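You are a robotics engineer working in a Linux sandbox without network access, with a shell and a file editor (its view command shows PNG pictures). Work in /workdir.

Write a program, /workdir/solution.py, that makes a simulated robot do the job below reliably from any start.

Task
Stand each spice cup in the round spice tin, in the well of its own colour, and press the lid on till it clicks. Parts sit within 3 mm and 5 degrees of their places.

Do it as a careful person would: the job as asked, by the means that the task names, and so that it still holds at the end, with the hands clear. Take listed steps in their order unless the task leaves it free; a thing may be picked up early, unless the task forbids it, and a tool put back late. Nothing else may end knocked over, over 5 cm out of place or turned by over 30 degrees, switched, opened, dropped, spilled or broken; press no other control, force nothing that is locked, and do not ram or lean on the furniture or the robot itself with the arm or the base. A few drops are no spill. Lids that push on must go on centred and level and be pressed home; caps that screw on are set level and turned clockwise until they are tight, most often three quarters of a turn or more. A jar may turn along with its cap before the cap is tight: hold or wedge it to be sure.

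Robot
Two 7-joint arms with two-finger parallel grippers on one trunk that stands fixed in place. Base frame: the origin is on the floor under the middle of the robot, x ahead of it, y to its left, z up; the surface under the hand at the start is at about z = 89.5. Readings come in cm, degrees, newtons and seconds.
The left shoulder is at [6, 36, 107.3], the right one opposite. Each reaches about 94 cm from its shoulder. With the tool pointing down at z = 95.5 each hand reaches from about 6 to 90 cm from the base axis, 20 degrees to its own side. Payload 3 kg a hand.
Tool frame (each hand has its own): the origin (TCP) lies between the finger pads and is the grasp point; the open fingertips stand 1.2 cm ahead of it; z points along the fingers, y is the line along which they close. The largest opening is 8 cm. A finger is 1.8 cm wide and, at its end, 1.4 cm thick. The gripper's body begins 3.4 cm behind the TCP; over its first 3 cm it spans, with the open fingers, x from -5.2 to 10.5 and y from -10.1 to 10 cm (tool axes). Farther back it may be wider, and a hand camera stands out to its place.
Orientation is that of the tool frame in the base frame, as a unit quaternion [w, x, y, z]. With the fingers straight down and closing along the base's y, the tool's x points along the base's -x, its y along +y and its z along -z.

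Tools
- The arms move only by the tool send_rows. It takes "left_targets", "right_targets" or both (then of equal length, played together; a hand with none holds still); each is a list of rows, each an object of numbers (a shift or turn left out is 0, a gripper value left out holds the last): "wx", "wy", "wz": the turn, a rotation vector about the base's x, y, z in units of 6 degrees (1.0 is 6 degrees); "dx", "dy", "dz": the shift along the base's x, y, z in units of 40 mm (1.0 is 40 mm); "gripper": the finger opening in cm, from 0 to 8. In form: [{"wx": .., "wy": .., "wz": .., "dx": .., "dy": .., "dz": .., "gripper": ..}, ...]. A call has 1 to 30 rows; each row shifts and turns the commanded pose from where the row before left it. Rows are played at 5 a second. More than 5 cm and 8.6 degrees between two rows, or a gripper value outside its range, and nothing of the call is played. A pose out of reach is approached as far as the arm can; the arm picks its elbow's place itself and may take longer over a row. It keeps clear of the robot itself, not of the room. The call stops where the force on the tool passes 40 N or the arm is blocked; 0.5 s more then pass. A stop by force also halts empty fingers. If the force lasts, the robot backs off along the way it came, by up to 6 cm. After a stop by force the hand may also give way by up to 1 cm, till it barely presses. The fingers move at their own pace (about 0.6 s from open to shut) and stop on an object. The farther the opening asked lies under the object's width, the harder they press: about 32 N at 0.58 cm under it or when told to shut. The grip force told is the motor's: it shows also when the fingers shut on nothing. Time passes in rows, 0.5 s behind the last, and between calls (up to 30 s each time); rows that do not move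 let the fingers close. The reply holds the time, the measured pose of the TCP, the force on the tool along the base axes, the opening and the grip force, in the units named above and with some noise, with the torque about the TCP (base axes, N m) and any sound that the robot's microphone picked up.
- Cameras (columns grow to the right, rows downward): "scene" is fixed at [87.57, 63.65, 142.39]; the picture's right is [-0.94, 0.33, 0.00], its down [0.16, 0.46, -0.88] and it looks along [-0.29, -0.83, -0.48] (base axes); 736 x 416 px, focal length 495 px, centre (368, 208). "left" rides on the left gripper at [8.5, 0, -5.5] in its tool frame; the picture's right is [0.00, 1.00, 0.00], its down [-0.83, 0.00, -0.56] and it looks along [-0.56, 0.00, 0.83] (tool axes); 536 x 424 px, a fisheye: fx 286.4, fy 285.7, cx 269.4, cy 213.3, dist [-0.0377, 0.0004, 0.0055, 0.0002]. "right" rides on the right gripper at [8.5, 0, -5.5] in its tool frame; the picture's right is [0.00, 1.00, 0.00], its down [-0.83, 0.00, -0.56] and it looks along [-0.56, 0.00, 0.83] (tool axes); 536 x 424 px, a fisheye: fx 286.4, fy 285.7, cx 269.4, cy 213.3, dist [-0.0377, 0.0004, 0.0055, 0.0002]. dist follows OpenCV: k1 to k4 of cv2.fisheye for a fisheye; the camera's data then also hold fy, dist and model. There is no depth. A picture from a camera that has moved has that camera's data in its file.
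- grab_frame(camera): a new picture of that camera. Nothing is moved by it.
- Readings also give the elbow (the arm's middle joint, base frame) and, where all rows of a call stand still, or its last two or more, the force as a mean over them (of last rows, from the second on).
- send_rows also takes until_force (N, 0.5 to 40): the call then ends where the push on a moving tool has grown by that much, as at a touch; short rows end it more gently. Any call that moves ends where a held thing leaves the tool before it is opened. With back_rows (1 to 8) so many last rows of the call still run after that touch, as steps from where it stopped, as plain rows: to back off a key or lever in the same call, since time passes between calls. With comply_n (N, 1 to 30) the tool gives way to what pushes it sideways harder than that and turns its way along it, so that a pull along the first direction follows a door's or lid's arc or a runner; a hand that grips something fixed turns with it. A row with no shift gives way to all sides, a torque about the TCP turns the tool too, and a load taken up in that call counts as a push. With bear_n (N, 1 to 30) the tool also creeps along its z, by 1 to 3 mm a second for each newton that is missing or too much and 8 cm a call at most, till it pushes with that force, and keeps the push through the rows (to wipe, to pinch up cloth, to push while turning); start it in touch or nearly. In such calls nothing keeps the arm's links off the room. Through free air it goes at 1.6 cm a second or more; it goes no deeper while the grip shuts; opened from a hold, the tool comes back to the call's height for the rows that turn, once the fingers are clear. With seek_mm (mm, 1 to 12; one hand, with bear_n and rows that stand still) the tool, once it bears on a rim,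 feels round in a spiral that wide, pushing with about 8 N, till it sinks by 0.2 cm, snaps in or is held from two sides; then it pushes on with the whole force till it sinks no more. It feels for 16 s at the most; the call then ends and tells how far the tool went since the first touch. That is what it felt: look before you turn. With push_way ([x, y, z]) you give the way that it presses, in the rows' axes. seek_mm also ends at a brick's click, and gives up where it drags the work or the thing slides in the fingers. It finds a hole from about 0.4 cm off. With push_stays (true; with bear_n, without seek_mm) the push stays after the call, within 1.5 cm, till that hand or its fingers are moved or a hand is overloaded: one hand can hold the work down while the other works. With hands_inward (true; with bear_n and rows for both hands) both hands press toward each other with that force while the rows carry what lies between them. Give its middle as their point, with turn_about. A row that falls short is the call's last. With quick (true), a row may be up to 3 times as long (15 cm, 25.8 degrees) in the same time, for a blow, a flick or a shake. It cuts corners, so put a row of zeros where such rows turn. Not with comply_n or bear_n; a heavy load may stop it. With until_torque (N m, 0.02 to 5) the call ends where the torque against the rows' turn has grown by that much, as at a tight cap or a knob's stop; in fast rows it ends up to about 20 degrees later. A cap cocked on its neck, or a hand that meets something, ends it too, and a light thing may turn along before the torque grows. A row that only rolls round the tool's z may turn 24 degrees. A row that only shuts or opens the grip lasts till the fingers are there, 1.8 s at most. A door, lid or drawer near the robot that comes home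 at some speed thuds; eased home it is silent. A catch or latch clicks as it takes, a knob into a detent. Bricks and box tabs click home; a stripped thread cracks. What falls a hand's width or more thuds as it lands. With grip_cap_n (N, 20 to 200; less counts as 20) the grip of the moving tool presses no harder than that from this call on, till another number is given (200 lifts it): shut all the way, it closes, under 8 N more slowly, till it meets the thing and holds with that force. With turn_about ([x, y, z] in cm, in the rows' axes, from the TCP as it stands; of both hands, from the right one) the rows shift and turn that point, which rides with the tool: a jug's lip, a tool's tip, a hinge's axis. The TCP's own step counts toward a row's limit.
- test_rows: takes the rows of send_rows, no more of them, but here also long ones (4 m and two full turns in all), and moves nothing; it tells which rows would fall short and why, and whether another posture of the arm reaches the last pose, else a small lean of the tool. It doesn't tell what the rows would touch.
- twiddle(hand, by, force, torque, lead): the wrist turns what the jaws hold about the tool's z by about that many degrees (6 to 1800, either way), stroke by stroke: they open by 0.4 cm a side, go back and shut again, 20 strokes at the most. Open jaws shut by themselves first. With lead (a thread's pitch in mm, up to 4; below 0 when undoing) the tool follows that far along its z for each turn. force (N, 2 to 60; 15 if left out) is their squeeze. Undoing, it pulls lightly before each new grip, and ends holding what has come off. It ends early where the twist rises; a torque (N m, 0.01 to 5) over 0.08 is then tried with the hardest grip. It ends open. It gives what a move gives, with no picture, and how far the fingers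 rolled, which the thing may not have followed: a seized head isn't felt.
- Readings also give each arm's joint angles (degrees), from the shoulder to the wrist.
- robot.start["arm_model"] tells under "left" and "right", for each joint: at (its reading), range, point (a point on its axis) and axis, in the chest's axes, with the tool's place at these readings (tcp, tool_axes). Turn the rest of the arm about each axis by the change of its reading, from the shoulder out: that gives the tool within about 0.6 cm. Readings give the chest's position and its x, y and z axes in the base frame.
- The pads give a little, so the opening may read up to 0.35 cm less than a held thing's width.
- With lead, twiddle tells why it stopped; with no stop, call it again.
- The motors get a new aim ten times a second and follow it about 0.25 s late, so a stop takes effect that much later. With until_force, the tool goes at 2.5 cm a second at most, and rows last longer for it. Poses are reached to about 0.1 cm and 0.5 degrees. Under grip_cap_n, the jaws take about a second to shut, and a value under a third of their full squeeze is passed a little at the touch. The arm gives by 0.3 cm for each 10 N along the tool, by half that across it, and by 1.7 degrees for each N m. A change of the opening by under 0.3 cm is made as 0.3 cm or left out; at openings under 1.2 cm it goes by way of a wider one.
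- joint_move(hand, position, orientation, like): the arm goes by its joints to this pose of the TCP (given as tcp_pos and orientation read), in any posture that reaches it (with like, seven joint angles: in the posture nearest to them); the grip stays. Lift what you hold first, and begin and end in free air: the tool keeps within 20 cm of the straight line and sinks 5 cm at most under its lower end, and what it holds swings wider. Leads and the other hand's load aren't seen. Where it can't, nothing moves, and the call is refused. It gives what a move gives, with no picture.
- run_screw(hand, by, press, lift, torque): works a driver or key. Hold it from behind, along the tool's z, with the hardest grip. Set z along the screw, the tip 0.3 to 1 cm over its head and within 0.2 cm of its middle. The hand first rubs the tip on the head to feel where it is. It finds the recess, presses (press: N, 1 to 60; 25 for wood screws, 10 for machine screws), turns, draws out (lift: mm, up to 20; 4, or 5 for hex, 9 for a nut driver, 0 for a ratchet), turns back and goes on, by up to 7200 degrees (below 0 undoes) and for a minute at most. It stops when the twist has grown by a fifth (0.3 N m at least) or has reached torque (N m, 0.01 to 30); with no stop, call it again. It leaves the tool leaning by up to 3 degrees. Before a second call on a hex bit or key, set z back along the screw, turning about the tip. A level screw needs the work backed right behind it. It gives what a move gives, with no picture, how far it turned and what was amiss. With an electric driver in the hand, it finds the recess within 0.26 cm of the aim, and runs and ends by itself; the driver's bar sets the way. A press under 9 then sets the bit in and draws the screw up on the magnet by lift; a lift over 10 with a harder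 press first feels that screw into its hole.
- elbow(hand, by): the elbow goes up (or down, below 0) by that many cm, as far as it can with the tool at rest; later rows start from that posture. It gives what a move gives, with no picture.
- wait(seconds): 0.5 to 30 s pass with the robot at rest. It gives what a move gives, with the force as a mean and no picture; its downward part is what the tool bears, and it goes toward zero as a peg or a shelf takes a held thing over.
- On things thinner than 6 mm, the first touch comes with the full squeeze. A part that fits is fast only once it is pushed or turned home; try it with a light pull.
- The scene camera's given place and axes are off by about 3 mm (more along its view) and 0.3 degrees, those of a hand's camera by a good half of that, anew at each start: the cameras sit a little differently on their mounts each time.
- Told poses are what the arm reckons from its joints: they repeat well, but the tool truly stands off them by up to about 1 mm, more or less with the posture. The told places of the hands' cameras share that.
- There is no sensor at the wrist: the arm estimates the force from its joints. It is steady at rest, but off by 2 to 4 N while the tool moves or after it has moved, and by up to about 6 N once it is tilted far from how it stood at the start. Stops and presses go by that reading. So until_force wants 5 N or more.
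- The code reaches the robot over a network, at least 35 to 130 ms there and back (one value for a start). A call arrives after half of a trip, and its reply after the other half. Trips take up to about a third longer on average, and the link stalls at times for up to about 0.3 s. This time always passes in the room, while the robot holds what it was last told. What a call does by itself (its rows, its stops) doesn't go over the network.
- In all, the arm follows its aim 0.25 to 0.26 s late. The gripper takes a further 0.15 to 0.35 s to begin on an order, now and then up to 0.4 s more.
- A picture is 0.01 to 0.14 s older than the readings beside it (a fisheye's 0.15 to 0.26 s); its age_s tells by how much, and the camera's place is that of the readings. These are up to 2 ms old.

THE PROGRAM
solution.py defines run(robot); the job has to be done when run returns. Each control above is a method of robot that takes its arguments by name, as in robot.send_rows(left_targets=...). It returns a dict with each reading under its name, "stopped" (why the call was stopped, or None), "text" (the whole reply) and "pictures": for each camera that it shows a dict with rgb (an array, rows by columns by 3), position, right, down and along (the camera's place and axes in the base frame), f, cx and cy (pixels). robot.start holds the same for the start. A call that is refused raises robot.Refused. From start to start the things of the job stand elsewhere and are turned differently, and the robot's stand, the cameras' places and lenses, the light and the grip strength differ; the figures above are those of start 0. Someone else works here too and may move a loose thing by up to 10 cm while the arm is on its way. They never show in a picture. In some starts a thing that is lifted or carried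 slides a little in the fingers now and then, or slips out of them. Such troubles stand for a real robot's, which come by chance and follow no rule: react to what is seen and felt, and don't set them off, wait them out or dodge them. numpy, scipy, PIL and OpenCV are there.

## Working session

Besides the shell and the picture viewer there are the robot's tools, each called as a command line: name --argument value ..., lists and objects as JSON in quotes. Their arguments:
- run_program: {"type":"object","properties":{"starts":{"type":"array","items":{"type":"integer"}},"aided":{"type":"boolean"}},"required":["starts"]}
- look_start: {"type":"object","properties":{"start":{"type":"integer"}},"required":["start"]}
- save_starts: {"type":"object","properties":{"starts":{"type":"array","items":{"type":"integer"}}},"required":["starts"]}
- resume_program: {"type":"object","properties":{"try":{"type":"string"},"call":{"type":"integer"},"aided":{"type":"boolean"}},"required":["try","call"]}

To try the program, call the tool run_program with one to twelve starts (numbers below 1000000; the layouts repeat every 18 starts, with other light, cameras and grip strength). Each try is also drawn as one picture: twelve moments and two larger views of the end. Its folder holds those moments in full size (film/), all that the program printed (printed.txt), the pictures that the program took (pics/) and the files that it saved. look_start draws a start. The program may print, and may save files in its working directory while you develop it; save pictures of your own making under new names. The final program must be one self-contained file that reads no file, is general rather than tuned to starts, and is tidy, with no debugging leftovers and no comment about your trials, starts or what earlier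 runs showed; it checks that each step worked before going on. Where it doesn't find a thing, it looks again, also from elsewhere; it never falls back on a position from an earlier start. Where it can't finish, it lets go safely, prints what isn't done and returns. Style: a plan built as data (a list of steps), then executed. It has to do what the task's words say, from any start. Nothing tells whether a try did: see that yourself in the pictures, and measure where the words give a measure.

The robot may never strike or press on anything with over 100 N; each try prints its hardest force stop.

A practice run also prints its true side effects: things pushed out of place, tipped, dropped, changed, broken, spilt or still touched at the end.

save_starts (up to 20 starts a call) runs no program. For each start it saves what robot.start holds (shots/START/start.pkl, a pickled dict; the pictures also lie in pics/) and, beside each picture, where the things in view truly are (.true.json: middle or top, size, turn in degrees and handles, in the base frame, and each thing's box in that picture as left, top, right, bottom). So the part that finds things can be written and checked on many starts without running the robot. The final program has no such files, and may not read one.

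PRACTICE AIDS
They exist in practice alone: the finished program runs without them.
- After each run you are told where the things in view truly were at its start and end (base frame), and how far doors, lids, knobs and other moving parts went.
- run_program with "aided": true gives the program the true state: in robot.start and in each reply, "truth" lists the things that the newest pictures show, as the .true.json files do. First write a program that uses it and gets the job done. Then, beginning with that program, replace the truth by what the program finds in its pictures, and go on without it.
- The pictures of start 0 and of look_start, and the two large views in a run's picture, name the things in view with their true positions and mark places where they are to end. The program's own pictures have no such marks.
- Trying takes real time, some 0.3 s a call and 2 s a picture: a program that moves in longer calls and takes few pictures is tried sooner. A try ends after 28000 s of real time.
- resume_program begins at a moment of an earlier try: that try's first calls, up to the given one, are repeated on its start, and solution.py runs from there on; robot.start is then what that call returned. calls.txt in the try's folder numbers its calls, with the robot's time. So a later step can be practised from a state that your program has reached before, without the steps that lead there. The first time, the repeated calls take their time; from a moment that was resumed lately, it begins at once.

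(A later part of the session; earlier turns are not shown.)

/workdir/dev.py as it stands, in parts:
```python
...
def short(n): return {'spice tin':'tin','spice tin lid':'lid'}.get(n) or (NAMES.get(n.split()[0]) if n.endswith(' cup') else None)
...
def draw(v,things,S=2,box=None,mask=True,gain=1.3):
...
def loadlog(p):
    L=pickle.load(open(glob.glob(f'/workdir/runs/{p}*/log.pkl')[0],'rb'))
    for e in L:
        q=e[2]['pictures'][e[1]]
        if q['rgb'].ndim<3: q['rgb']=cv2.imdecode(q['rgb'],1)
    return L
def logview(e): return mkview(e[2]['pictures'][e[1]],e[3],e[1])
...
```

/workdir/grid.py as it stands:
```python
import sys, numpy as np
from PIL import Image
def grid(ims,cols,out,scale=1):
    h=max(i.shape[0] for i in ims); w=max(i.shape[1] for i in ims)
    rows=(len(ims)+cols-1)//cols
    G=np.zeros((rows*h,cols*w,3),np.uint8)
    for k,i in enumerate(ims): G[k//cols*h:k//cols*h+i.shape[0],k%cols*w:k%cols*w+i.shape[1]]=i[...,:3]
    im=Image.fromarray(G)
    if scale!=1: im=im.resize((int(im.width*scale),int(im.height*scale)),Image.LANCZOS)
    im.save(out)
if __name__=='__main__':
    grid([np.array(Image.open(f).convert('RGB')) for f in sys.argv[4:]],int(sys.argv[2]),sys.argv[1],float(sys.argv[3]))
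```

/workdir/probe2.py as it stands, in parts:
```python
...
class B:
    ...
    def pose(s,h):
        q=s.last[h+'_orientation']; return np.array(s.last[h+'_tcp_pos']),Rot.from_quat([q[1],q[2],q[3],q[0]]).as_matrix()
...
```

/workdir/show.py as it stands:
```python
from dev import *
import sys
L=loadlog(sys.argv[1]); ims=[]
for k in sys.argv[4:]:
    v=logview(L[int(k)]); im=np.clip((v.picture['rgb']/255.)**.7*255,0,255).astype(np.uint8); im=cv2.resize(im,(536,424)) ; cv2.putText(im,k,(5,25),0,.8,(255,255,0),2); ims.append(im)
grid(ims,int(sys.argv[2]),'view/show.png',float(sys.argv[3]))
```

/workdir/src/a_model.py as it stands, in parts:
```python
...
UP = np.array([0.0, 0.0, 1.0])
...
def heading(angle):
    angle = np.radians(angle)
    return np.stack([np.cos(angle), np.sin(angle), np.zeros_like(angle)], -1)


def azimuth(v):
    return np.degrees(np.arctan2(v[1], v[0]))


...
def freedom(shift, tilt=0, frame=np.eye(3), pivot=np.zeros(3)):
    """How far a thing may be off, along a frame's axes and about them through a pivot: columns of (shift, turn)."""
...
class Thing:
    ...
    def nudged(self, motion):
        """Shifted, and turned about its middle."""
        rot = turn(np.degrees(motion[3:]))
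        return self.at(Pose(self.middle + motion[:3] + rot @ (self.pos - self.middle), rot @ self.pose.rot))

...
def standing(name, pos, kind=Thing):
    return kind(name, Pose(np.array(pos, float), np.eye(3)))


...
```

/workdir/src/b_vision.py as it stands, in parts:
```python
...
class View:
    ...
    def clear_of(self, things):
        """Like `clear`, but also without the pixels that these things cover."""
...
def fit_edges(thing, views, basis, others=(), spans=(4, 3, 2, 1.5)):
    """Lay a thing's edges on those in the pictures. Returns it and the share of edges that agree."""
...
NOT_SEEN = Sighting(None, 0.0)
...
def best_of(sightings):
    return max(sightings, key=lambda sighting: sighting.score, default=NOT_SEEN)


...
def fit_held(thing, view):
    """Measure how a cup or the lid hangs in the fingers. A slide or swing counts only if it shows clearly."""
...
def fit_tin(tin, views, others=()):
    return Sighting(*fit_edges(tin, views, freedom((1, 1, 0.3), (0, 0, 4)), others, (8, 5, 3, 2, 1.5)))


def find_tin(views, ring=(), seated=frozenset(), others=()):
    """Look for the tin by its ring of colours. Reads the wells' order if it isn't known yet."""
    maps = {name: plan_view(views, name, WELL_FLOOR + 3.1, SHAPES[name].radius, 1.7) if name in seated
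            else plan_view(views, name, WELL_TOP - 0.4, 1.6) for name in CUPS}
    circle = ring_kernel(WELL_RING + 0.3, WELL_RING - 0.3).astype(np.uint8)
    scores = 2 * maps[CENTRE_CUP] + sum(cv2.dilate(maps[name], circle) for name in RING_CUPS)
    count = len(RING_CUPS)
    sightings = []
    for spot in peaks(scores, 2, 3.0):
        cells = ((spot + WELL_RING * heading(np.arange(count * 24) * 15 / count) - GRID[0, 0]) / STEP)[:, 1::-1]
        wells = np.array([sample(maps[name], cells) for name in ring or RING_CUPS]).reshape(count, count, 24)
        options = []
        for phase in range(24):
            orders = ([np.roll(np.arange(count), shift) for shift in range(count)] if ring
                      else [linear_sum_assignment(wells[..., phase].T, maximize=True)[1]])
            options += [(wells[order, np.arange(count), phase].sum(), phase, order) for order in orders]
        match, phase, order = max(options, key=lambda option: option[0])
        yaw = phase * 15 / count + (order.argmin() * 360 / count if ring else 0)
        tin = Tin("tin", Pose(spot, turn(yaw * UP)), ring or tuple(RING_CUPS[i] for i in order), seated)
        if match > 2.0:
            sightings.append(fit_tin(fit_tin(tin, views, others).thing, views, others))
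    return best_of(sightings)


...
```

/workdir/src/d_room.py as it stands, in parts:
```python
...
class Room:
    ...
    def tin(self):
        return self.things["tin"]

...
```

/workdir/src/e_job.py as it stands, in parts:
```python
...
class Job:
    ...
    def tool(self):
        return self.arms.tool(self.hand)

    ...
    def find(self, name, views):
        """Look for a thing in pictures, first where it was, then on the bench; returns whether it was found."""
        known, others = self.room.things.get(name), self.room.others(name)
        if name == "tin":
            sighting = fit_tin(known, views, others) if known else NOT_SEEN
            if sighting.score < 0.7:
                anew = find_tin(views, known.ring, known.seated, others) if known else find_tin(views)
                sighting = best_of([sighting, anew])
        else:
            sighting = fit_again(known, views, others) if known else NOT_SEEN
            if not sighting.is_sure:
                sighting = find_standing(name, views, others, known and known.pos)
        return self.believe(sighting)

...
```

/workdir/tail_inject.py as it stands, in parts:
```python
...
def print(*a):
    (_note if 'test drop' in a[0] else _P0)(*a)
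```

```bash
cd /workdir; cat dev.py tail_log.py zoom.py; sed -n 215,250p runs/024_start5/trace.txt
```

```text
import glob, json, pickle, numpy as np, cv2, time
exec(''.join(open(f).read() for f in sorted(glob.glob('/workdir/src/[a-y]_*.py'))))
from grid import grid
np.set_printoptions(suppress=True,precision=2,linewidth=170)
NAMES=dict(turmeric='yellow',chilli='red',elachi='green',salt='white',jeera='blue',pepper='black',cloves='purple',masala='orange')
def short(n): return {'spice tin':'tin','spice tin lid':'lid'}.get(n) or (NAMES.get(n.split()[0]) if n.endswith(' cup') else None)
def toolpose(st,h):
    q=st[h+'_orientation']; return Pose(np.array(st[h+'_tcp_pos']),Rotation.from_quat([*q[1:],q[0]]).as_matrix())
def mkview(pic,st,c): return View(pic) if c=='scene' else View(pic,toolpose(st,c),st[c+'_width'])
def draw(v,things,S=2,box=None,mask=True,gain=1.3):
    im=v.picture['rgb'].astype(np.float32)*gain
    if mask: im[v.clear==0]=im[v.clear==0]*.7+[50,0,50]
    x0,y0,x1,y1=box or (0,0,im.shape[1],im.shape[0])
    im=np.clip(cv2.resize(im[y0:y1,x0:x1],None,fx=S,fy=S,interpolation=cv2.INTER_CUBIC),0,255).astype(np.uint8)
    for t in things:
        P=t.edges(v.eye)[0]; P=P[v.sees(P,things)]
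        for u in (v.project(P)-[x0,y0]+.5)*S-.5: cv2.circle(im,(round(u[0]),round(u[1])),1 if S>1.5 else 0,(0,255,255),-1)
    return im
def loadlog(p):
    L=pickle.load(open(glob.glob(f'/workdir/runs/{p}*/log.pkl')[0],'rb'))
    for e in L:
        q=e[2]['pictures'][e[1]]
        if q['rgb'].ndim<3: q['rgb']=cv2.imdecode(q['rgb'],1)
    return L
def logview(e): return mkview(e[2]['pictures'][e[1]],e[3],e[1])
SURE=0.52
import pickle as _pickle, time as _time
np.set_printoptions(suppress=True,precision=2,linewidth=200)
_f=open('trace.txt','w')
_print=print
def _note(*a): _print(*a,file=_f,flush=True)
def print(*a):
    _note(*a)
    if not a[0].startswith("Done"): _print(*a)
class _Logged:
    def __init__(s,robot):
        s._r=robot; s.start=robot.start; s.Refused=robot.Refused; s.last=robot.start; s.n=0
        s.log=[('start',c,dict(pictures={c:robot.start['pictures'][c]},truth=robot.start.get('truth')),s._st()) for c in ('left','right','scene') if c in robot.start['pictures']]
    def _st(s): return {k:v for k,v in s.last.items() if k not in('pictures',)}
    def grab_frame(s,camera):
        r=s._r.grab_frame(camera=camera); s.n+=1; s.log.append((f'call{s.n}',camera,dict(r),s._st())); _note(f'   [{s.n}] pic {len(s.log)-1} {camera}'); return r
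    def __getattr__(s,k):
        def f(**kw):
            r=getattr(s._r,k)(**kw); s.n+=1
            if k!='test_rows': s.last=r
            h='left' if 'left_targets' in kw or kw.get('hand')=='left' else 'right'
            ex=[l[:130] for l in r['text'].split('\n') if not l.startswith(('left_','right_','chest','clock','stops so far')) and 'joints allow' not in l and l.strip()]
            _note(f'   [{s.n}] t={r.get("clock")} {h[0]} n={len(kw.get(h+"_targets",[]))}',r.get(h+'_tcp_pos'),'w',r.get(h+'_width'),'F',r.get(h+'_contact_force'),{a:b for a,b in kw.items() if 'targets' not in a} or '',ex or '')
            return r
        return f
_run=run
def run(robot):
    r=_Logged(robot)
    try: _run(r)
    finally:
        for e in r.log:
            p=e[2]['pictures'][e[1]]=dict(e[2]['pictures'][e[1]]); p['rgb']=cv2.imencode('.png',p['rgb'])[1]
        _pickle.dump(r.log,open('log.pkl','wb')); _note('cpu',_time.process_time())
from dev import *
import sys
L=pickle.load(open(f'runs/{sys.argv[1]}/log.pkl','rb')); P=np.array(list(map(float,sys.argv[2].split(',')))); ims=[]; h=int(sys.argv[3])
for k in map(int,sys.argv[4:]):
    e=L[k]; q=e[2]['pictures'][e[1]]; q['rgb']=cv2.imdecode(q['rgb'],1); v=logview(e); u=v.project(P).astype(int)
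    im=np.pad(np.clip((v.picture['rgb']/255.)**.6*255,0,255).astype(np.uint8),((h,h),(h,h),(0,0)))[u[1]:u[1]+2*h,u[0]:u[0]+2*h]
    im=cv2.resize(im,(340,340),interpolation=cv2.INTER_CUBIC); cv2.putText(im,str(k),(5,22),0,.7,(255,255,0),2); ims.append(im)
grid(ims,4,'view/show.png',1)
   [141] t=328.4 r n=9 [67.82, -10.26, 102.87] w 2.4 F [1.1, -1.4, 0.1]  
   [142] t=329.6 r n=1 [67.83, -10.26, 102.87] w 0.0 F [1.1, -1.4, 0.1]  
   [143] t=334.0 r n=20 [67.9, -10.26, 96.02] w 0.0 F [-0.9, -0.7, 2.0] {'until_force': 7} ["stopped in row 19 (right hand): the force on the tool changed by as much as was asked; the commanded pose now lies on the row's li"]
  probe orange 0.02 tilt 0
   [144] t=336.4 r n=9 [67.69, -10.23, 102.88] w 0.0 F [0.1, -1.4, -0.9]  
Done: stand the orange cup in its well.
  transfer green left Thing 1.25 None -40 lean 0 rel 0 gap [2.5] 3.5
   [145] t=338.3 l n=1 [45.97, 45.97, 115.93] w 3.49 F [0.7, -0.2, -0.2]  
   [146] t=342.5 r n=18 [46.01, -45.99, 116.05] w 0.0 F [0.0, -0.8, -0.3]  
   [147] t=346.7 l n=18 [73.48, 16.97, 101.33] w 3.49 F [-0.3, 1.6, -0.2]  
   [148] pic 44 left
  find green 0.93 (array([73.44, 17.09, 89.51]), 0)
   [149] t=351.6 l n=21 [73.56, 17.06, 94.08] w 3.49 F [-0.6, 0.2, -0.5] {'until_force': 7} 
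   [150] t=352.8 l n=1 [73.57, 17.06, 94.08] w 1.41 F [-0.4, 0.2, -0.5]  
   [151] t=355.2 l n=9 [73.42, 17.13, 101.32] w 1.41 F [0.2, 0.7, -1.9]  
   [152] pic 45 left
  held 0.92 [ 0.13 -0.02 -0.15] [ 0.3  -0.24 57.3 ]
   [153] t=358.6 l n=12 [66.78, -4.56, 101.18] w 1.41 F [-0.2, 0.5, -1.8]  
   [154] pic 46 left
  held 0.86 [ 0.24  0.02 -0.23] [-0.22 -1.02 57.29]
  find tin 0.32 (array([ 67.72, -11.08,  89.09]), 0)
   [155] t=364.2 l n=22 [46.07, 45.89, 115.95] w 1.41 F [0.3, 1.0, -2.1]  
   [156] t=368.8 r n=20 [64.89, -0.69, 111.02] w 0.0 F [-0.7, -1.7, -0.5]  
   [157] pic 47 right
   [158] t=371.5 r n=10 [59.5, -13.69, 111.03] w 0.0 F [-0.4, -0.2, 0.4]  
   [159] pic 48 right
   [160] t=374.2 r n=10 [72.54, -19.09, 111.03] w 0.0 F [-0.1, -0.9, 1.3]  
   [161] pic 49 right
  find tin 0.75 (array([ 67.8 , -10.25,  89.5 ]), 0)
   [162] t=378.6 r n=16 [45.99, -46.04, 116.0] w 0.0 F [0.6, -1.0, -0.2]  
   [163] t=383.6 l n=22 [66.86, -4.76, 101.2] w 1.41 F [-0.2, 0.7, -2.0]  
   [164] pic 50 left
  held 0.86 [ 0.24 -0.03 -0.21] [-0.12 -1.28 57.29]
  find tin 0.32 (array([ 67.7 , -10.98,  89.26]), 0)
   [165] t=389.1 l n=22 [45.97, 46.08, 115.98] w 1.41 F [0.1, 1.0, -1.9]  
   [166] t=393.7 r n=20 [64.92, -0.53, 111.02] w 0.0 F [0.0, -0.5, 0.0]  
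```

```bash
cd /workdir; cat src/a_model.py
```

```text
"""Stand eight spice cups in the wells of their colours, then press the tin's lid on.

The hands' cameras find the tin, its lid and the cups by colour and measure them by their edges. The plan is a
list of steps: one for each cup, then the lid. Every step looks again before it grasps and checks its result by
sight or touch; after a setback the thing is searched for anew and taken up as it stands or lies.

Lengths are in cm, angles in degrees and poses in the robot's base frame.
"""
import re
from collections import Counter, namedtuple
from contextlib import suppress
from dataclasses import dataclass, replace
from functools import cached_property, lru_cache, partial
from itertools import product, takewhile

import cv2
import numpy as np
from scipy import ndimage
from scipy.optimize import linear_sum_assignment
from scipy.spatial.transform import Rotation

UP = np.array([0.0, 0.0, 1.0])
BENCH = 89.5
HANDS = ("right", "left")
SIDE = {"left": 1, "right": -1}


class Setback(Exception):
    """A step didn't go as planned and has to be tried again."""


class OutOfReach(Setback):
    """An arm didn't get to a pose."""


class Lost(Setback):
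    """A thing wasn't found anywhere on the bench."""


# ---------------------------------------------------------------- geometry

def unit(v):
    return v / (np.linalg.norm(v, axis=-1, keepdims=True) + 1e-12)


def turn(rotvec):
    return Rotation.from_rotvec(rotvec, degrees=True).as_matrix()


def rotvec(matrix):
    return Rotation.from_matrix(matrix).as_rotvec(degrees=True)


def angle_between(a, b):
    return np.degrees(np.arccos(np.clip(unit(a) @ unit(b), -1, 1)))


def turn_between(a, b):
    return np.linalg.norm(rotvec(a @ b.T))


def swing(a, b):
    """The shortest rotation that takes direction a to direction b."""
    return turn(unit(np.cross(a, b)) * angle_between(a, b))


def heading(angle):
    angle = np.radians(angle)
    return np.stack([np.cos(angle), np.sin(angle), np.zeros_like(angle)], -1)


def azimuth(v):
    return np.degrees(np.arctan2(v[1], v[0]))


def apart(a, b):
    """Distance as seen from above."""
    return np.linalg.norm((np.asarray(a) - b)[..., :2], axis=-1)


class Pose(namedtuple("Pose", "pos rot")):
    def apply(self, points):
        return points @ self.rot.T + self.pos

    def local(self, points):
        return (points - self.pos) @ self.rot

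    def times(self, other):
        return Pose(self.apply(other.pos), self.rot @ other.rot)

    def inverse(self):
        return Pose(-self.pos @ self.rot, self.rot.T)

    def raised(self, height):
        return Pose(self.pos + height * UP, self.rot)


def freedom(shift, tilt=0, frame=np.eye(3), pivot=np.zeros(3)):
    """How far a thing may be off, along a frame's axes and about them through a pivot: columns of (shift, turn)."""
    basis = np.zeros((6, 6))
    basis[:3, :3] = frame * shift
    basis[3:, 3:] = frame * np.radians(tilt)
    basis[:3, 3:] = np.cross(pivot, basis[3:, 3:].T).T
    return basis


# ---------------------------------------------------------------- the parts

BLANK, OUTLINE, CREASE, HUE_CREASE = range(4)      # how a corner of a profile shows in pictures


class Lathe:
    """A solid of revolution. Its profile runs from the axis at the foot to the axis at the top."""
    CELL, PAD = 0.04, 3.0

    def __init__(self, profile, patches=(), knob_width=0.0, grip_height=0.0):
        self.profile = np.array([corner[:2] for corner in profile], float)
        self.marks = [corner[2] for corner in profile]
        self.radius, self.height = self.profile.max(0)
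        self.knob_width, self.grip_height = knob_width, grip_height
        along = unit(np.diff(self.profile, axis=0))
        self.normals = np.c_[along[:, 1], -along[:, 0]]
        # Painted spots: r, z, the normal's r and z, weight, whether black, and the angle round the axis.
        self.patches = np.array([(*patch, angle) for patch in patches
                                 for angle in np.radians(np.arange(0, 360, 20))])
        self.hull = cv2.convexHull(self.profile.astype(np.float32))[:, 0]
        self.shell = np.vstack([r * heading(np.arange(0, 360, 10)) + z * UP for r, z in self.hull if r > 0])

    @cached_property
    def _distances(self):
        r, z = np.meshgrid(np.arange(0, self.radius + self.PAD, self.CELL),
                           np.arange(-self.PAD, self.height + self.PAD, self.CELL), indexing="ij")
        section = np.vstack([self.profile, self.profile[::-1] * [-1, 1]]).astype(np.float32)
        return -np.vectorize(lambda a, b: cv2.pointPolygonTest(section, (a, b), True))(r, z)

    def distance(self, points):
        """Signed distance of points, given in the solid's frame, from its surface."""
        cell = np.stack([np.hypot(points[..., 0], points[..., 1]), points[..., 2] + self.PAD], -1) / self.CELL
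        near = np.clip(np.rint(cell), 0, np.array(self._distances.shape) - 1).astype(int)
        beyond = np.maximum(np.linalg.norm(cell - near, axis=-1) - 1, 0) * self.CELL
        return self._distances[near[..., 0], near[..., 1]] + beyond

    def edges(self, eye):
        """The edges that may show from an eye: points, tangents, and how much brightness counts."""
        eye_r, eye_angle = np.hypot(*eye[:2]) + 1e-9, azimuth(eye)
        parts = []
        for i, ((r, z), mark) in enumerate(zip(self.profile, self.marks)):
            if mark == BLANK:
                continue
            angles = np.linspace(0, 360, int(16 + 16 * r), endpoint=False)
            facing = [n_r * (eye_r * np.cos(np.radians(angles)) - r) + n_z * (eye[2] - z) > 0
                      for n_r, n_z in self.normals[i - 1:i + 1]]
            shown = facing[0] != facing[1] if mark == OUTLINE else facing[0] | facing[1]
            parts.append(arc(z * UP, r, eye_angle + angles[shown], 0.1 if mark == HUE_CREASE else 1.0))
            n_r, n_z = self.normals[i]
            if self.marks[i + 1] != BLANK and n_r > 0.9:
                cosine = (r - n_z * (eye[2] - z) / n_r) / eye_r
                heights = np.arange(z + 0.15, self.profile[i + 1, 1] - 0.1, 0.3)
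                for side in (-1, 1) if abs(cosine) < 0.95 else ():
                    line = r * heading(eye_angle + side * np.degrees(np.arccos(cosine))) + heights[:, None] * UP
                    parts.append((line, np.tile(UP, (len(line), 1)), np.ones(len(line))))
        return join(parts)


def arc(centre, radius, angles, brightness=1.0):
    return centre + radius * heading(angles), heading(angles + 90), np.full(len(angles), brightness)


def join(parts):
    return tuple(np.concatenate(column) for column in zip(*parts))


CUP_RIM = 3.12                                     # height of a cup without its knob


def cup_shape(r):
    return Lathe([(0, 0, BLANK), (r - 0.3, 0, OUTLINE), (r, 0.26, OUTLINE), (r, CUP_RIM, CREASE),
                  (r - 0.34, CUP_RIM, CREASE), (r - 0.34, 2.4, BLANK), (0.45, 2.4, BLANK), (0.45, 3.85, BLANK),
                  (0.75, 4.0, OUTLINE), (0.75, 4.75, OUTLINE), (0.6, 4.9, OUTLINE), (0, 4.9, BLANK)],
                 patches=[(r, 0.7, 1, 0, 1, 0), (r, 1.6, 1, 0, 1, 0), (r, 2.5, 1, 0, 1, 0),
                          (r - 0.17, CUP_RIM, 0, 1, 0.8, 0), (0.75, 4.4, 1, 0, 0.4, 0), (0.35, 4.9, 0, 1, 0.3, 0),
                          (r - 0.6, 0, 0, -1, 1, 0), (r / 3, 0, 0, -1, 0.5, 0)],
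                 knob_width=1.38, grip_height=4.55)


LID_SHAPE = Lathe([(0, 1.2, BLANK), (8.85, 1.2, BLANK), (8.85, 0, BLANK), (9.12, 0, BLANK),
                   (9.1, 1.44, HUE_CREASE), (0.9, 1.5, BLANK), (0.9, 2.3, BLANK), (1.38, 2.48, OUTLINE),
                   (1.38, 3.75, OUTLINE), (1.15, 4.0, OUTLINE), (0, 4.0, BLANK)],
                  patches=[(8.5, 1.5, 0, 1, 1, 0), (6.5, 1.5, 0, 1, 0.5, 0), (4.0, 1.5, 0, 1, 0.3, 0),
                           (1.38, 3.0, 1, 0, 1, 1), (0.7, 4.0, 0, 1, 0.7, 1)],
                  knob_width=2.76, grip_height=3.3)
TIN_SHAPE = Lathe([(0, 0, BLANK), (8.75, 0, BLANK), (8.75, 5.6, HUE_CREASE), (8.43, 5.6, OUTLINE),
                   (8.43, 0.35, BLANK), (0, 0.35, BLANK)])
WELL_RING, WELL_FLOOR, WELL_TOP, WELL_PLAY = 5.85, 0.4, 1.3, 0.07
LID_SEAT = 4.4                                     # height of the closed lid's lower edge

CENTRE_CUP = "orange"
RING_CUPS = ("yellow", "red", "green", "blue", "purple", "black", "white")
CUPS = RING_CUPS + (CENTRE_CUP,)
SHAPES = {**dict.fromkeys(RING_CUPS, cup_shape(2.33)), CENTRE_CUP: cup_shape(2.88),
          "lid": LID_SHAPE, "tin": TIN_SHAPE}


@dataclass
class Thing:
    """A cup (named by its colour) or the lid, with the pose of the middle of its foot."""
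    name: str
    pose: Pose

    @property
    def shape(self):
        return SHAPES[self.name]

    @property
    def pos(self):
        return self.pose.pos

    @property
    def axis(self):
        return self.pose.rot[:, 2]

    @property
    def tilt(self):
        return angle_between(self.axis, UP)

    @property
    def middle(self):
        return self.on_axis(self.shape.height / 2)

    @property
    def knob(self):
        return self.on_axis(self.shape.grip_height)

    @property
    def span(self):
        """Its width between the fingers."""
        return self.shape.knob_width

    @property
    def shell(self):
        return self.pose.apply(self.shape.shell)

    @property
    def bottom(self):
        return self.shell[:, 2].min()

    @property
    def stands_on_bench(self):
        return self.tilt < 6 and self.pos[2] < BENCH + 0.25

    @property
    def parts(self):
        return [self]

    def on_axis(self, height):
        return self.pos + height * self.axis

    def at(self, pose):
        return replace(self, pose=pose)

    def nudged(self, motion):
        """Shifted, and turned about its middle."""
        rot = turn(np.degrees(motion[3:]))
        return self.at(Pose(self.middle + motion[:3] + rot @ (self.pos - self.middle), rot @ self.pose.rot))

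    def distance(self, points):
        return self.shape.distance(self.pose.local(points))

    def hides(self, points, eye):
        rays = unit(eye - points)
        size = np.hypot(self.shape.radius, self.shape.height / 2)
        nearest = ((self.middle - points) * rays).sum(1)
        close = np.linalg.norm(points + nearest[:, None] * rays - self.middle, axis=1) < size
        steps = np.maximum(nearest[close, None] + np.arange(-size, size, 0.15), 0)
        hidden = np.zeros(len(points), bool)
        hidden[close] = (self.distance(points[close, None] + steps[..., None] * rays[close, None]) < -0.05).any(1)
        return hidden

    def local_edges(self, eye):
        return self.shape.edges(eye)

    def edges(self, eye):
        points, tangents, brightness = self.local_edges(self.pose.local(eye))
        return self.pose.apply(points), tangents @ self.pose.rot.T, brightness


class SunkCup(Thing):
    """A cup inside the tin, where its foot doesn't show."""
    stands_on_bench = False

    def local_edges(self, eye):
        edges = self.shape.edges(eye)
        return tuple(column[edges[0][:, 2] > WELL_TOP] for column in edges)


class ClaspedCup(Thing):
    """A cup that is taken across its body, because its knob can't be got at."""

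    @property
    def span(self):
        return 2 * self.shape.radius


class PinchedCup(Thing):
    """A lying cup that is taken between its foot and its rim, because its sides can't be got at."""

    @property
    def span(self):
        return CUP_RIM


@dataclass
class Tin(Thing):
    ring: tuple = ()                               # the wells' colours, counter-clockwise from the tin's x
    seated: frozenset = frozenset()                # the cups that stand in their wells

    @property
    def parts(self):
        return [self] + [standing(colour, self.seat(colour), SunkCup) for colour in self.seated]

    def well(self, colour):
        if colour == CENTRE_CUP:
            return WELL_FLOOR * UP
        return WELL_RING * heading(self.ring.index(colour) * 360 / len(self.ring)) + WELL_FLOOR * UP

    def seat(self, name):
        """Where a cup's or the lid's foot belongs."""
        return self.pose.apply(LID_SEAT * UP if name == "lid" else self.well(name))

    def offset(self, thing):
        """How far a cup's or the lid's middle is from where it belongs."""
        return np.linalg.norm(thing.middle - standing(thing.name, self.seat(thing.name)).middle)

    def local_edges(self, eye):
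        parts = [self.shape.edges(eye)]
        for colour in CUPS:
            floor, radius = self.well(colour), SHAPES[colour].radius + WELL_PLAY
            if colour in self.seated:
                parts.append(standing(colour, floor, SunkCup).edges(eye))
                continue
            towards = azimuth(eye - floor)
            parts.append(arc(floor + (WELL_TOP - WELL_FLOOR) * UP, radius, towards + np.arange(-75, 76, 10)))
            parts.append(arc(floor, radius - 0.02, towards + np.arange(105, 256, 10)))
        return join(parts)


def standing(name, pos, kind=Thing):
    return kind(name, Pose(np.array(pos, float), np.eye(3)))


# ---------------------------------------------------------------- the hand

def box_surface(low, high, spacing):
    axes = [np.linspace(a, b, int(np.ceil((b - a) / spacing)) + 1) for a, b in zip(low, high)]
    grid = np.stack(np.meshgrid(*axes), -1).reshape(-1, 3)
    return grid[(np.isclose(grid, low) | np.isclose(grid, high)).any(1)]


CAMERA = Pose(np.array([8.5, 0, -5.5]), np.array([[0, -0.83, -0.56], [1, 0, 0], [0, -0.56, 0.83]]))
PALM = box_surface((-2.3, -10.1, -7), (2.3, 10.1, -3.4), 0.9)
BODY = np.vstack([PALM,
                  box_surface((-3.2, -10.4, -11), (3.2, 10.4, -7), 1.6),
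                  box_surface((-5.2, -1.8, -8), (-2.3, 1.8, -4.2), 0.9),
                  box_surface((-4.6, -4.6, -22), (4.6, 9, -11), 2.3),
                  CAMERA.apply(box_surface((-1.7, -1.7, -2.4), (1.7, 1.7, 0.3), 0.9))])
FINGERTIP = 1.2
FINGER = np.vstack([box_surface((-0.9, 0, -0.9), (0.9, 1.4, FINGERTIP), 0.35),
                    box_surface((-1.0, 0.6, -2.0), (1.0, 2.1, -0.9), 0.4),
                    box_surface((-1.1, 0.6, -3.4), (1.1, 2.7, -2.0), 0.4)])


def fingers(width):
    one = FINGER + [0, width / 2, 0]
    return np.vstack([one, one * [1, -1, 1]])
```

```bash
cd /workdir; cat > t_tinfit.py <<'E'
from dev import *
L=loadlog('024_start5')
vs=[logview(L[k]) for k in (47,48,49)]
print([ (k,L[k][1],L[k][2].get('truth') and [(short(t['name']),t.get('middle'),t.get('turn')) for t in L[k][2]['truth'] if short(t['name'])=='tin']) for k in (46,47)])
print(L[46][2].keys())
E
OMP_NUM_THREADS=1 python t_tinfit.py; grep -n "Done\|Trying" runs/024_start5/trace.txt; python show.py 024_start5 2 1.2 46 47 48 49
```

```text
[(46, 'left', [('tin', None, None)]), (47, 'right', [('tin', None, None)])]
dict_keys(['stopped', 'text', 'taken', 'truth', 'pictures'])
23:Done: find the tin, its lid and the cups.
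38:Trying to stand the blue cup in its well: test drop.
94:Done: stand the blue cup in its well.
109:Trying to stand the purple cup in its well: test drop.
144:Done: stand the purple cup in its well.
168:Done: stand the red cup in its well.
202:Trying to stand the orange cup in its well: test drop.
220:Done: stand the orange cup in its well.
309:Trying to stand the green cup in its well: the cup doesn't come to rest above its well.
332:Trying to stand the green cup in its well: test drop.
389:Done: stand the green cup in its well.
404:Trying to stand the yellow cup in its well: test drop.
470:Done: stand the yellow cup in its well.
502:Done: stand the black cup in its well.
518:Trying to stand the white cup in its well: test drop.
572:Done: stand the white cup in its well.
605:Trying to press the lid on till it clicks: test drop.
675:Done: press the lid on till it clicks.
678:Done: make sure that the lid is home.
681:Done: take the hands away.
```

View /workdir/view/show.png

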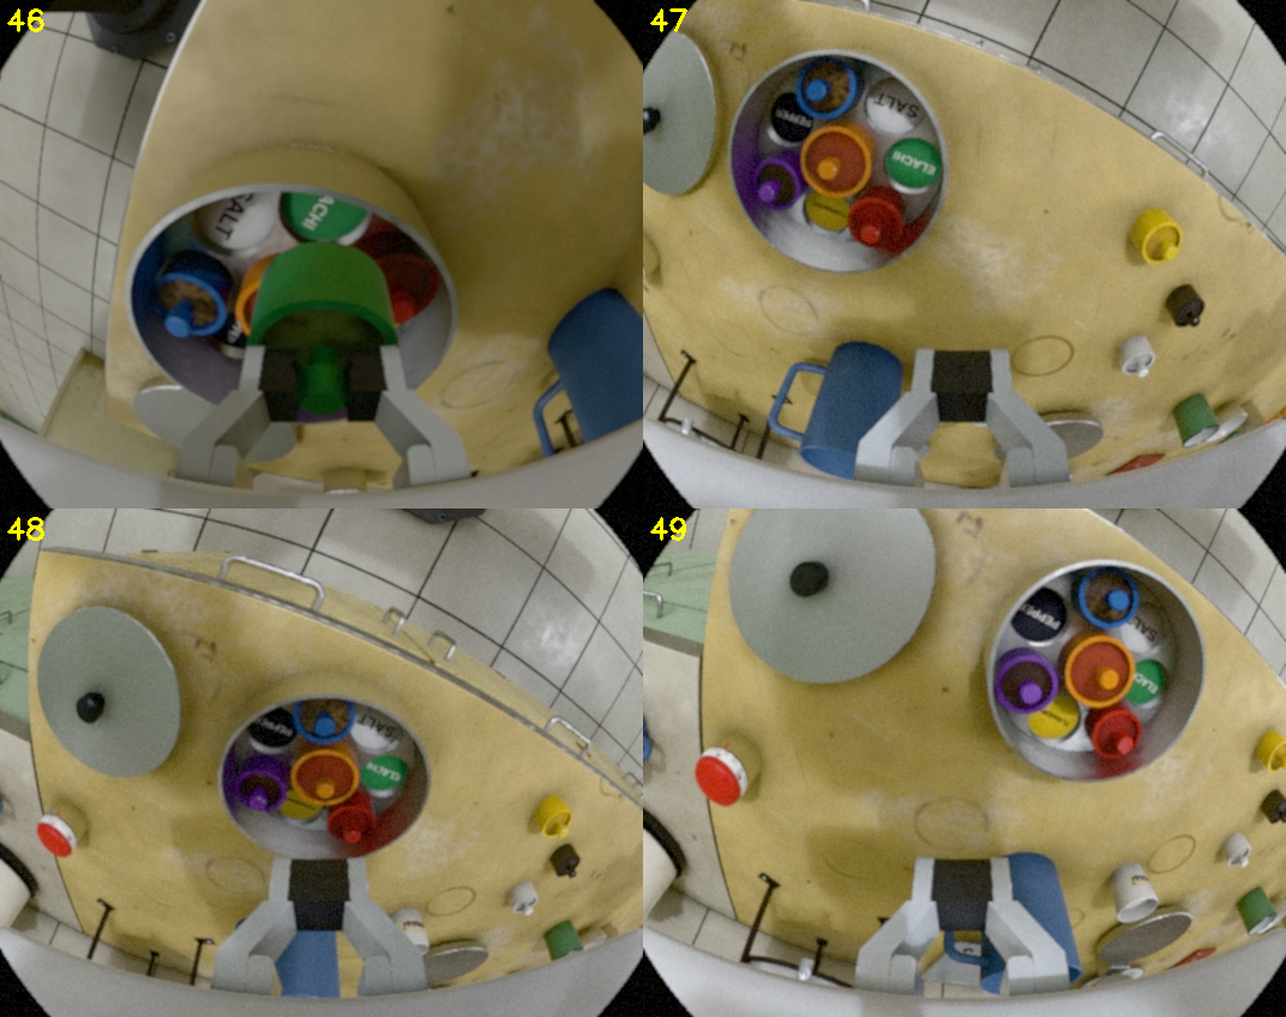

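```bash
cd /workdir; cat > t_tinfit.py <<'E'
from dev import *
L=loadlog('024_start5')
vs=[logview(L[k]) for k in (47,48,49)]
print([t for t in L[46][2]['truth'] if short(t['name'])=='tin'])
ring=('yellow','red','green','white','blue','black','purple')
seated=frozenset(['blue','purple','red','orange'])
s=find_tin(vs,ring,seated); tin=s.thing; print(s.score,tin.pos,azimuth(tin.pose.rot[:,0]))
v=logview(L[50])
held=standing('green',v.tool.pos-4.55*UP)
held=fit_held(held,v).thing
v.clear=v.clear_of([held])
r=fit_tin(tin,[v]); print(r.score,r.thing.pos,azimuth(r.thing.pose.rot[:,0]))
ims=[draw(v,[tin],S=1.5),draw(v,[r.thing],S=1.5)]
best=r
for sh in [*(0.5*heading(np.arange(0,360,60))),0.4*UP,-0.4*UP]:
    q=fit_tin(tin.nudged(np.r_[sh,0,0,0]),[v]); print(sh,round(q.score,2),q.thing.pos,azimuth(q.thing.pose.rot[:,0]))
    if q.score>best.score: best=q
for spans in [(12,8,5,3,2,1.5),(16,12,8,5,3,2,1.5),(5,3,2,1.5)]:
    t,sc=fit_edges(tin,[v],freedom((1,1,0.3),(0,0,4)),(),spans); print(spans,sc,t.pos)
ims.append(draw(v,[best.thing],S=1.5))
grid(ims,2,'view/show.png',1)
E
OMP_NUM_THREADS=1 python t_tinfit.py
```

```text
[{'name': 'spice tin', 'centre': [67.6, -10.0, 92.3], 'size': [17.5, 17.5, 5.6], 'yaw': -93.0, 'tilt': 0, 'foot_top_z': [89.5, 95.1]}]
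0.7440051383341897 [ 67.8  -10.25  89.5 ] -2.876740575990989
0.3088204109407753 [ 67.81 -10.04  89.67] -2.3710743264272884
[0.5 0.  0. ] 0.42 [67.96 -9.89 89.41] -1.2011991514486713
[0.25 0.43 0.  ] 0.47 [67.91 -9.78 89.37] -1.4156442211412816
[-0.25  0.43  0.  ] 0.65 [67.56 -9.65 89.75] -2.357399548904787
[-0.5  0.   0. ] 0.49 [67.51 -9.8  89.66] -3.2876141356423805
[-0.25 -0.43  0.  ] 0.27 [ 67.66 -10.56  89.34] -5.413717394743867
[ 0.25 -0.43  0.  ] 0.27 [ 67.91 -10.37  89.53] -4.088601524439436
[0.  0.  0.4] 0.31 [ 67.76 -10.07  89.62] -1.860231433765331
[-0.  -0.  -0.4] 0.65 [67.56 -9.65 89.75] -2.356234910734949
(12, 8, 5, 3, 2, 1.5) 0.6613041392068105 [67.56 -9.65 89.75]
(16, 12, 8, 5, 3, 2, 1.5) 0.661769841649406 [67.56 -9.65 89.75]
(5, 3, 2, 1.5) 0.3160337839873573 [ 67.79 -10.11  89.56]
```

View /workdir/view/show.png

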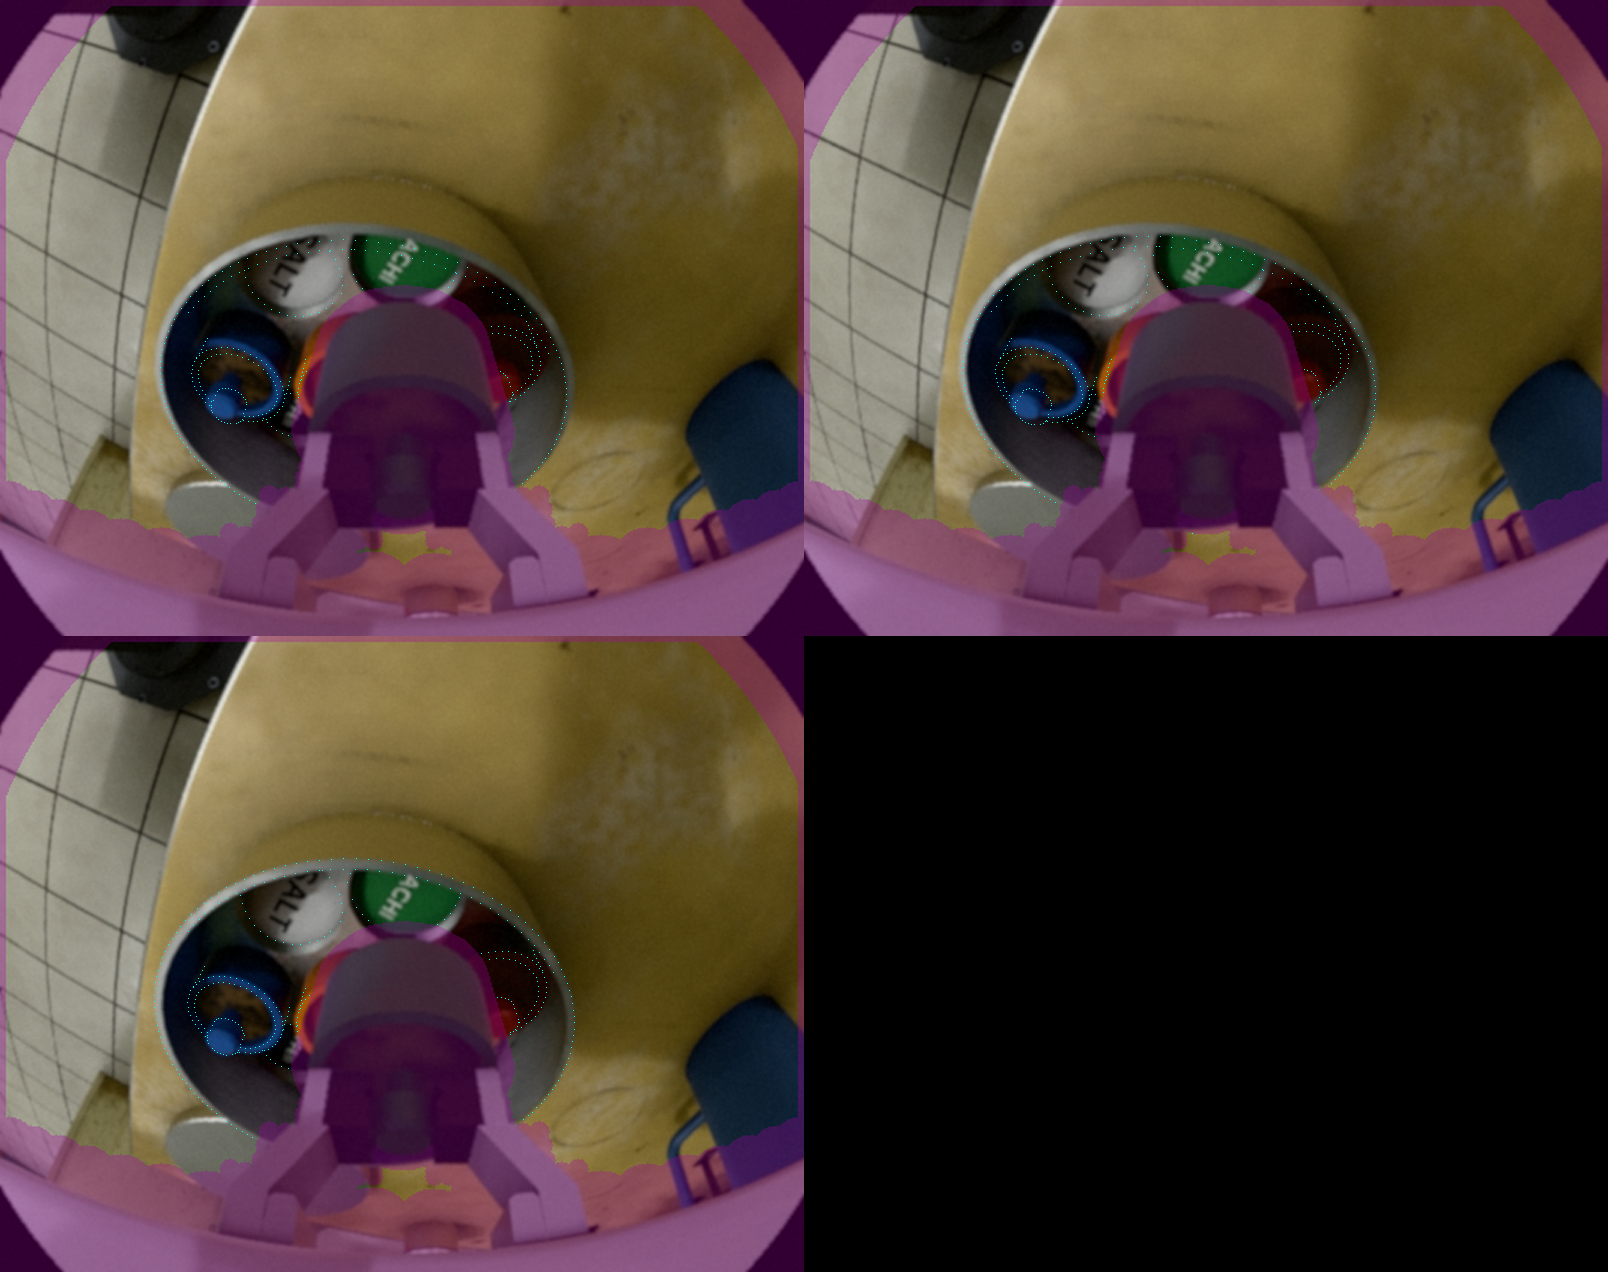

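```bash
cd /workdir; cat runs/02[134]_start*/trace.txt | grep "find tin" | awk '{print int($3*20)/20}' | sort | uniq -c
python - <<'E'
p='src/b_vision.py'; s=open(p).read()
old='''def find_tin(views, ring=()'''
new='''def fit_tin_again(tin, views, others):
    """Measure the tin close to where it is thought to be; one edge of its rim is easily taken for the other."""
    there = fit_tin(tin, views, others)
    if there.score > 0.7:
        return there
    return best_of([there, *(fit_tin(tin.nudged(np.r_[shift, 0, 0, 0]), views, others)
                             for shift in 0.55 * heading(np.arange(0, 360, 45)))])


def find_tin(views, ring=()'''
assert s.count(old)==1; open(p,'w').write(s.replace(old,new))
p='src/e_job.py'; s=open(p).read()
old='sighting = fit_tin(known, views, others) if known else NOT_SEEN'
assert s.count(old)==1; open(p,'w').write(s.replace(old,'sighting = fit_tin_again(known, views, others) if known else NOT_SEEN'))
E
cat > t_tinfit.py <<'E'
from dev import *
L=loadlog('024_start5')
vs=[logview(L[k]) for k in (47,48,49)]
ring=('yellow','red','green','white','blue','black','purple')
seated=frozenset(['blue','purple','red','orange'])
s=find_tin(vs,ring,seated); tin=s.thing; print(s.score,tin.pos,azimuth(tin.pose.rot[:,0]))
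rng=np.random.default_rng(0)
for k in (46,50):
    v=logview(L[k])
    held=standing('green',v.tool.pos-4.55*UP)
    held=fit_held(held,v).thing
    v.clear=v.clear_of([held])
    for i in range(8):
        g=tin.nudged(np.r_[rng.normal(size=2)*.3*(i>0),0,0,0,0])
        t=time.time(); r=fit_tin_again(g,[v],[]); print(k,g.pos,round(fit_tin(g,[v]).score,2),round(r.score,2),r.thing.pos,round(time.time()-t,2))
E
OMP_NUM_THREADS=1 python t_tinfit.py
```

```text
      2 0.1
      1 0.15
      1 0.2
      1 0.25
      7 0.3
      2 0.45
      2 0.55
     11 0.6
     53 0.65
     83 0.7
    101 0.75
    120 0.8
    104 0.85
     60 0.9
     13 0.95
0.7440051383341897 [ 67.8  -10.25  89.5 ] -2.876740575990989
46 [ 67.8  -10.25  89.5 ] 0.31 0.66 [67.58 -9.62 89.74] 0.57
46 [ 67.99 -10.22  89.5 ] 0.38 0.66 [67.58 -9.63 89.74] 0.57
46 [ 67.64 -10.14  89.5 ] 0.66 0.66 [67.58 -9.63 89.74] 0.81
46 [68.19 -9.97 89.5 ] 0.49 0.67 [67.57 -9.62 89.74] 0.85
46 [ 67.59 -10.63  89.5 ] 0.28 0.67 [67.58 -9.62 89.74] 0.84
46 [ 67.61 -10.24  89.5 ] 0.45 0.67 [67.57 -9.63 89.74] 0.87
46 [ 67.1  -10.32  89.5 ] 0.44 0.66 [67.57 -9.63 89.74] 0.97
46 [ 67.42 -10.47  89.5 ] 0.44 0.67 [67.58 -9.62 89.74] 0.97
50 [ 67.8  -10.25  89.5 ] 0.31 0.66 [67.56 -9.65 89.75] 1.0
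50 [67.92 -9.94 89.5 ] 0.46 0.66 [67.56 -9.65 89.75] 0.99
50 [67.76 -9.84 89.5 ] 0.66 0.66 [67.56 -9.65 89.75] 0.97
50 [ 67.6  -10.15  89.5 ] 0.65 0.65 [67.56 -9.65 89.75] 0.96
50 [ 68.07 -10.23  89.5 ] 0.39 0.66 [67.56 -9.65 89.75] 0.91
50 [ 67.57 -10.53  89.5 ] 0.43 0.66 [67.56 -9.65 89.75] 0.82
50 [ 67.66 -10.19  89.5 ] 0.65 0.65 [67.56 -9.65 89.75] 0.84
50 [ 67.49 -10.32  89.5 ] 0.44 0.66 [67.56 -9.64 89.76] 0.72
```

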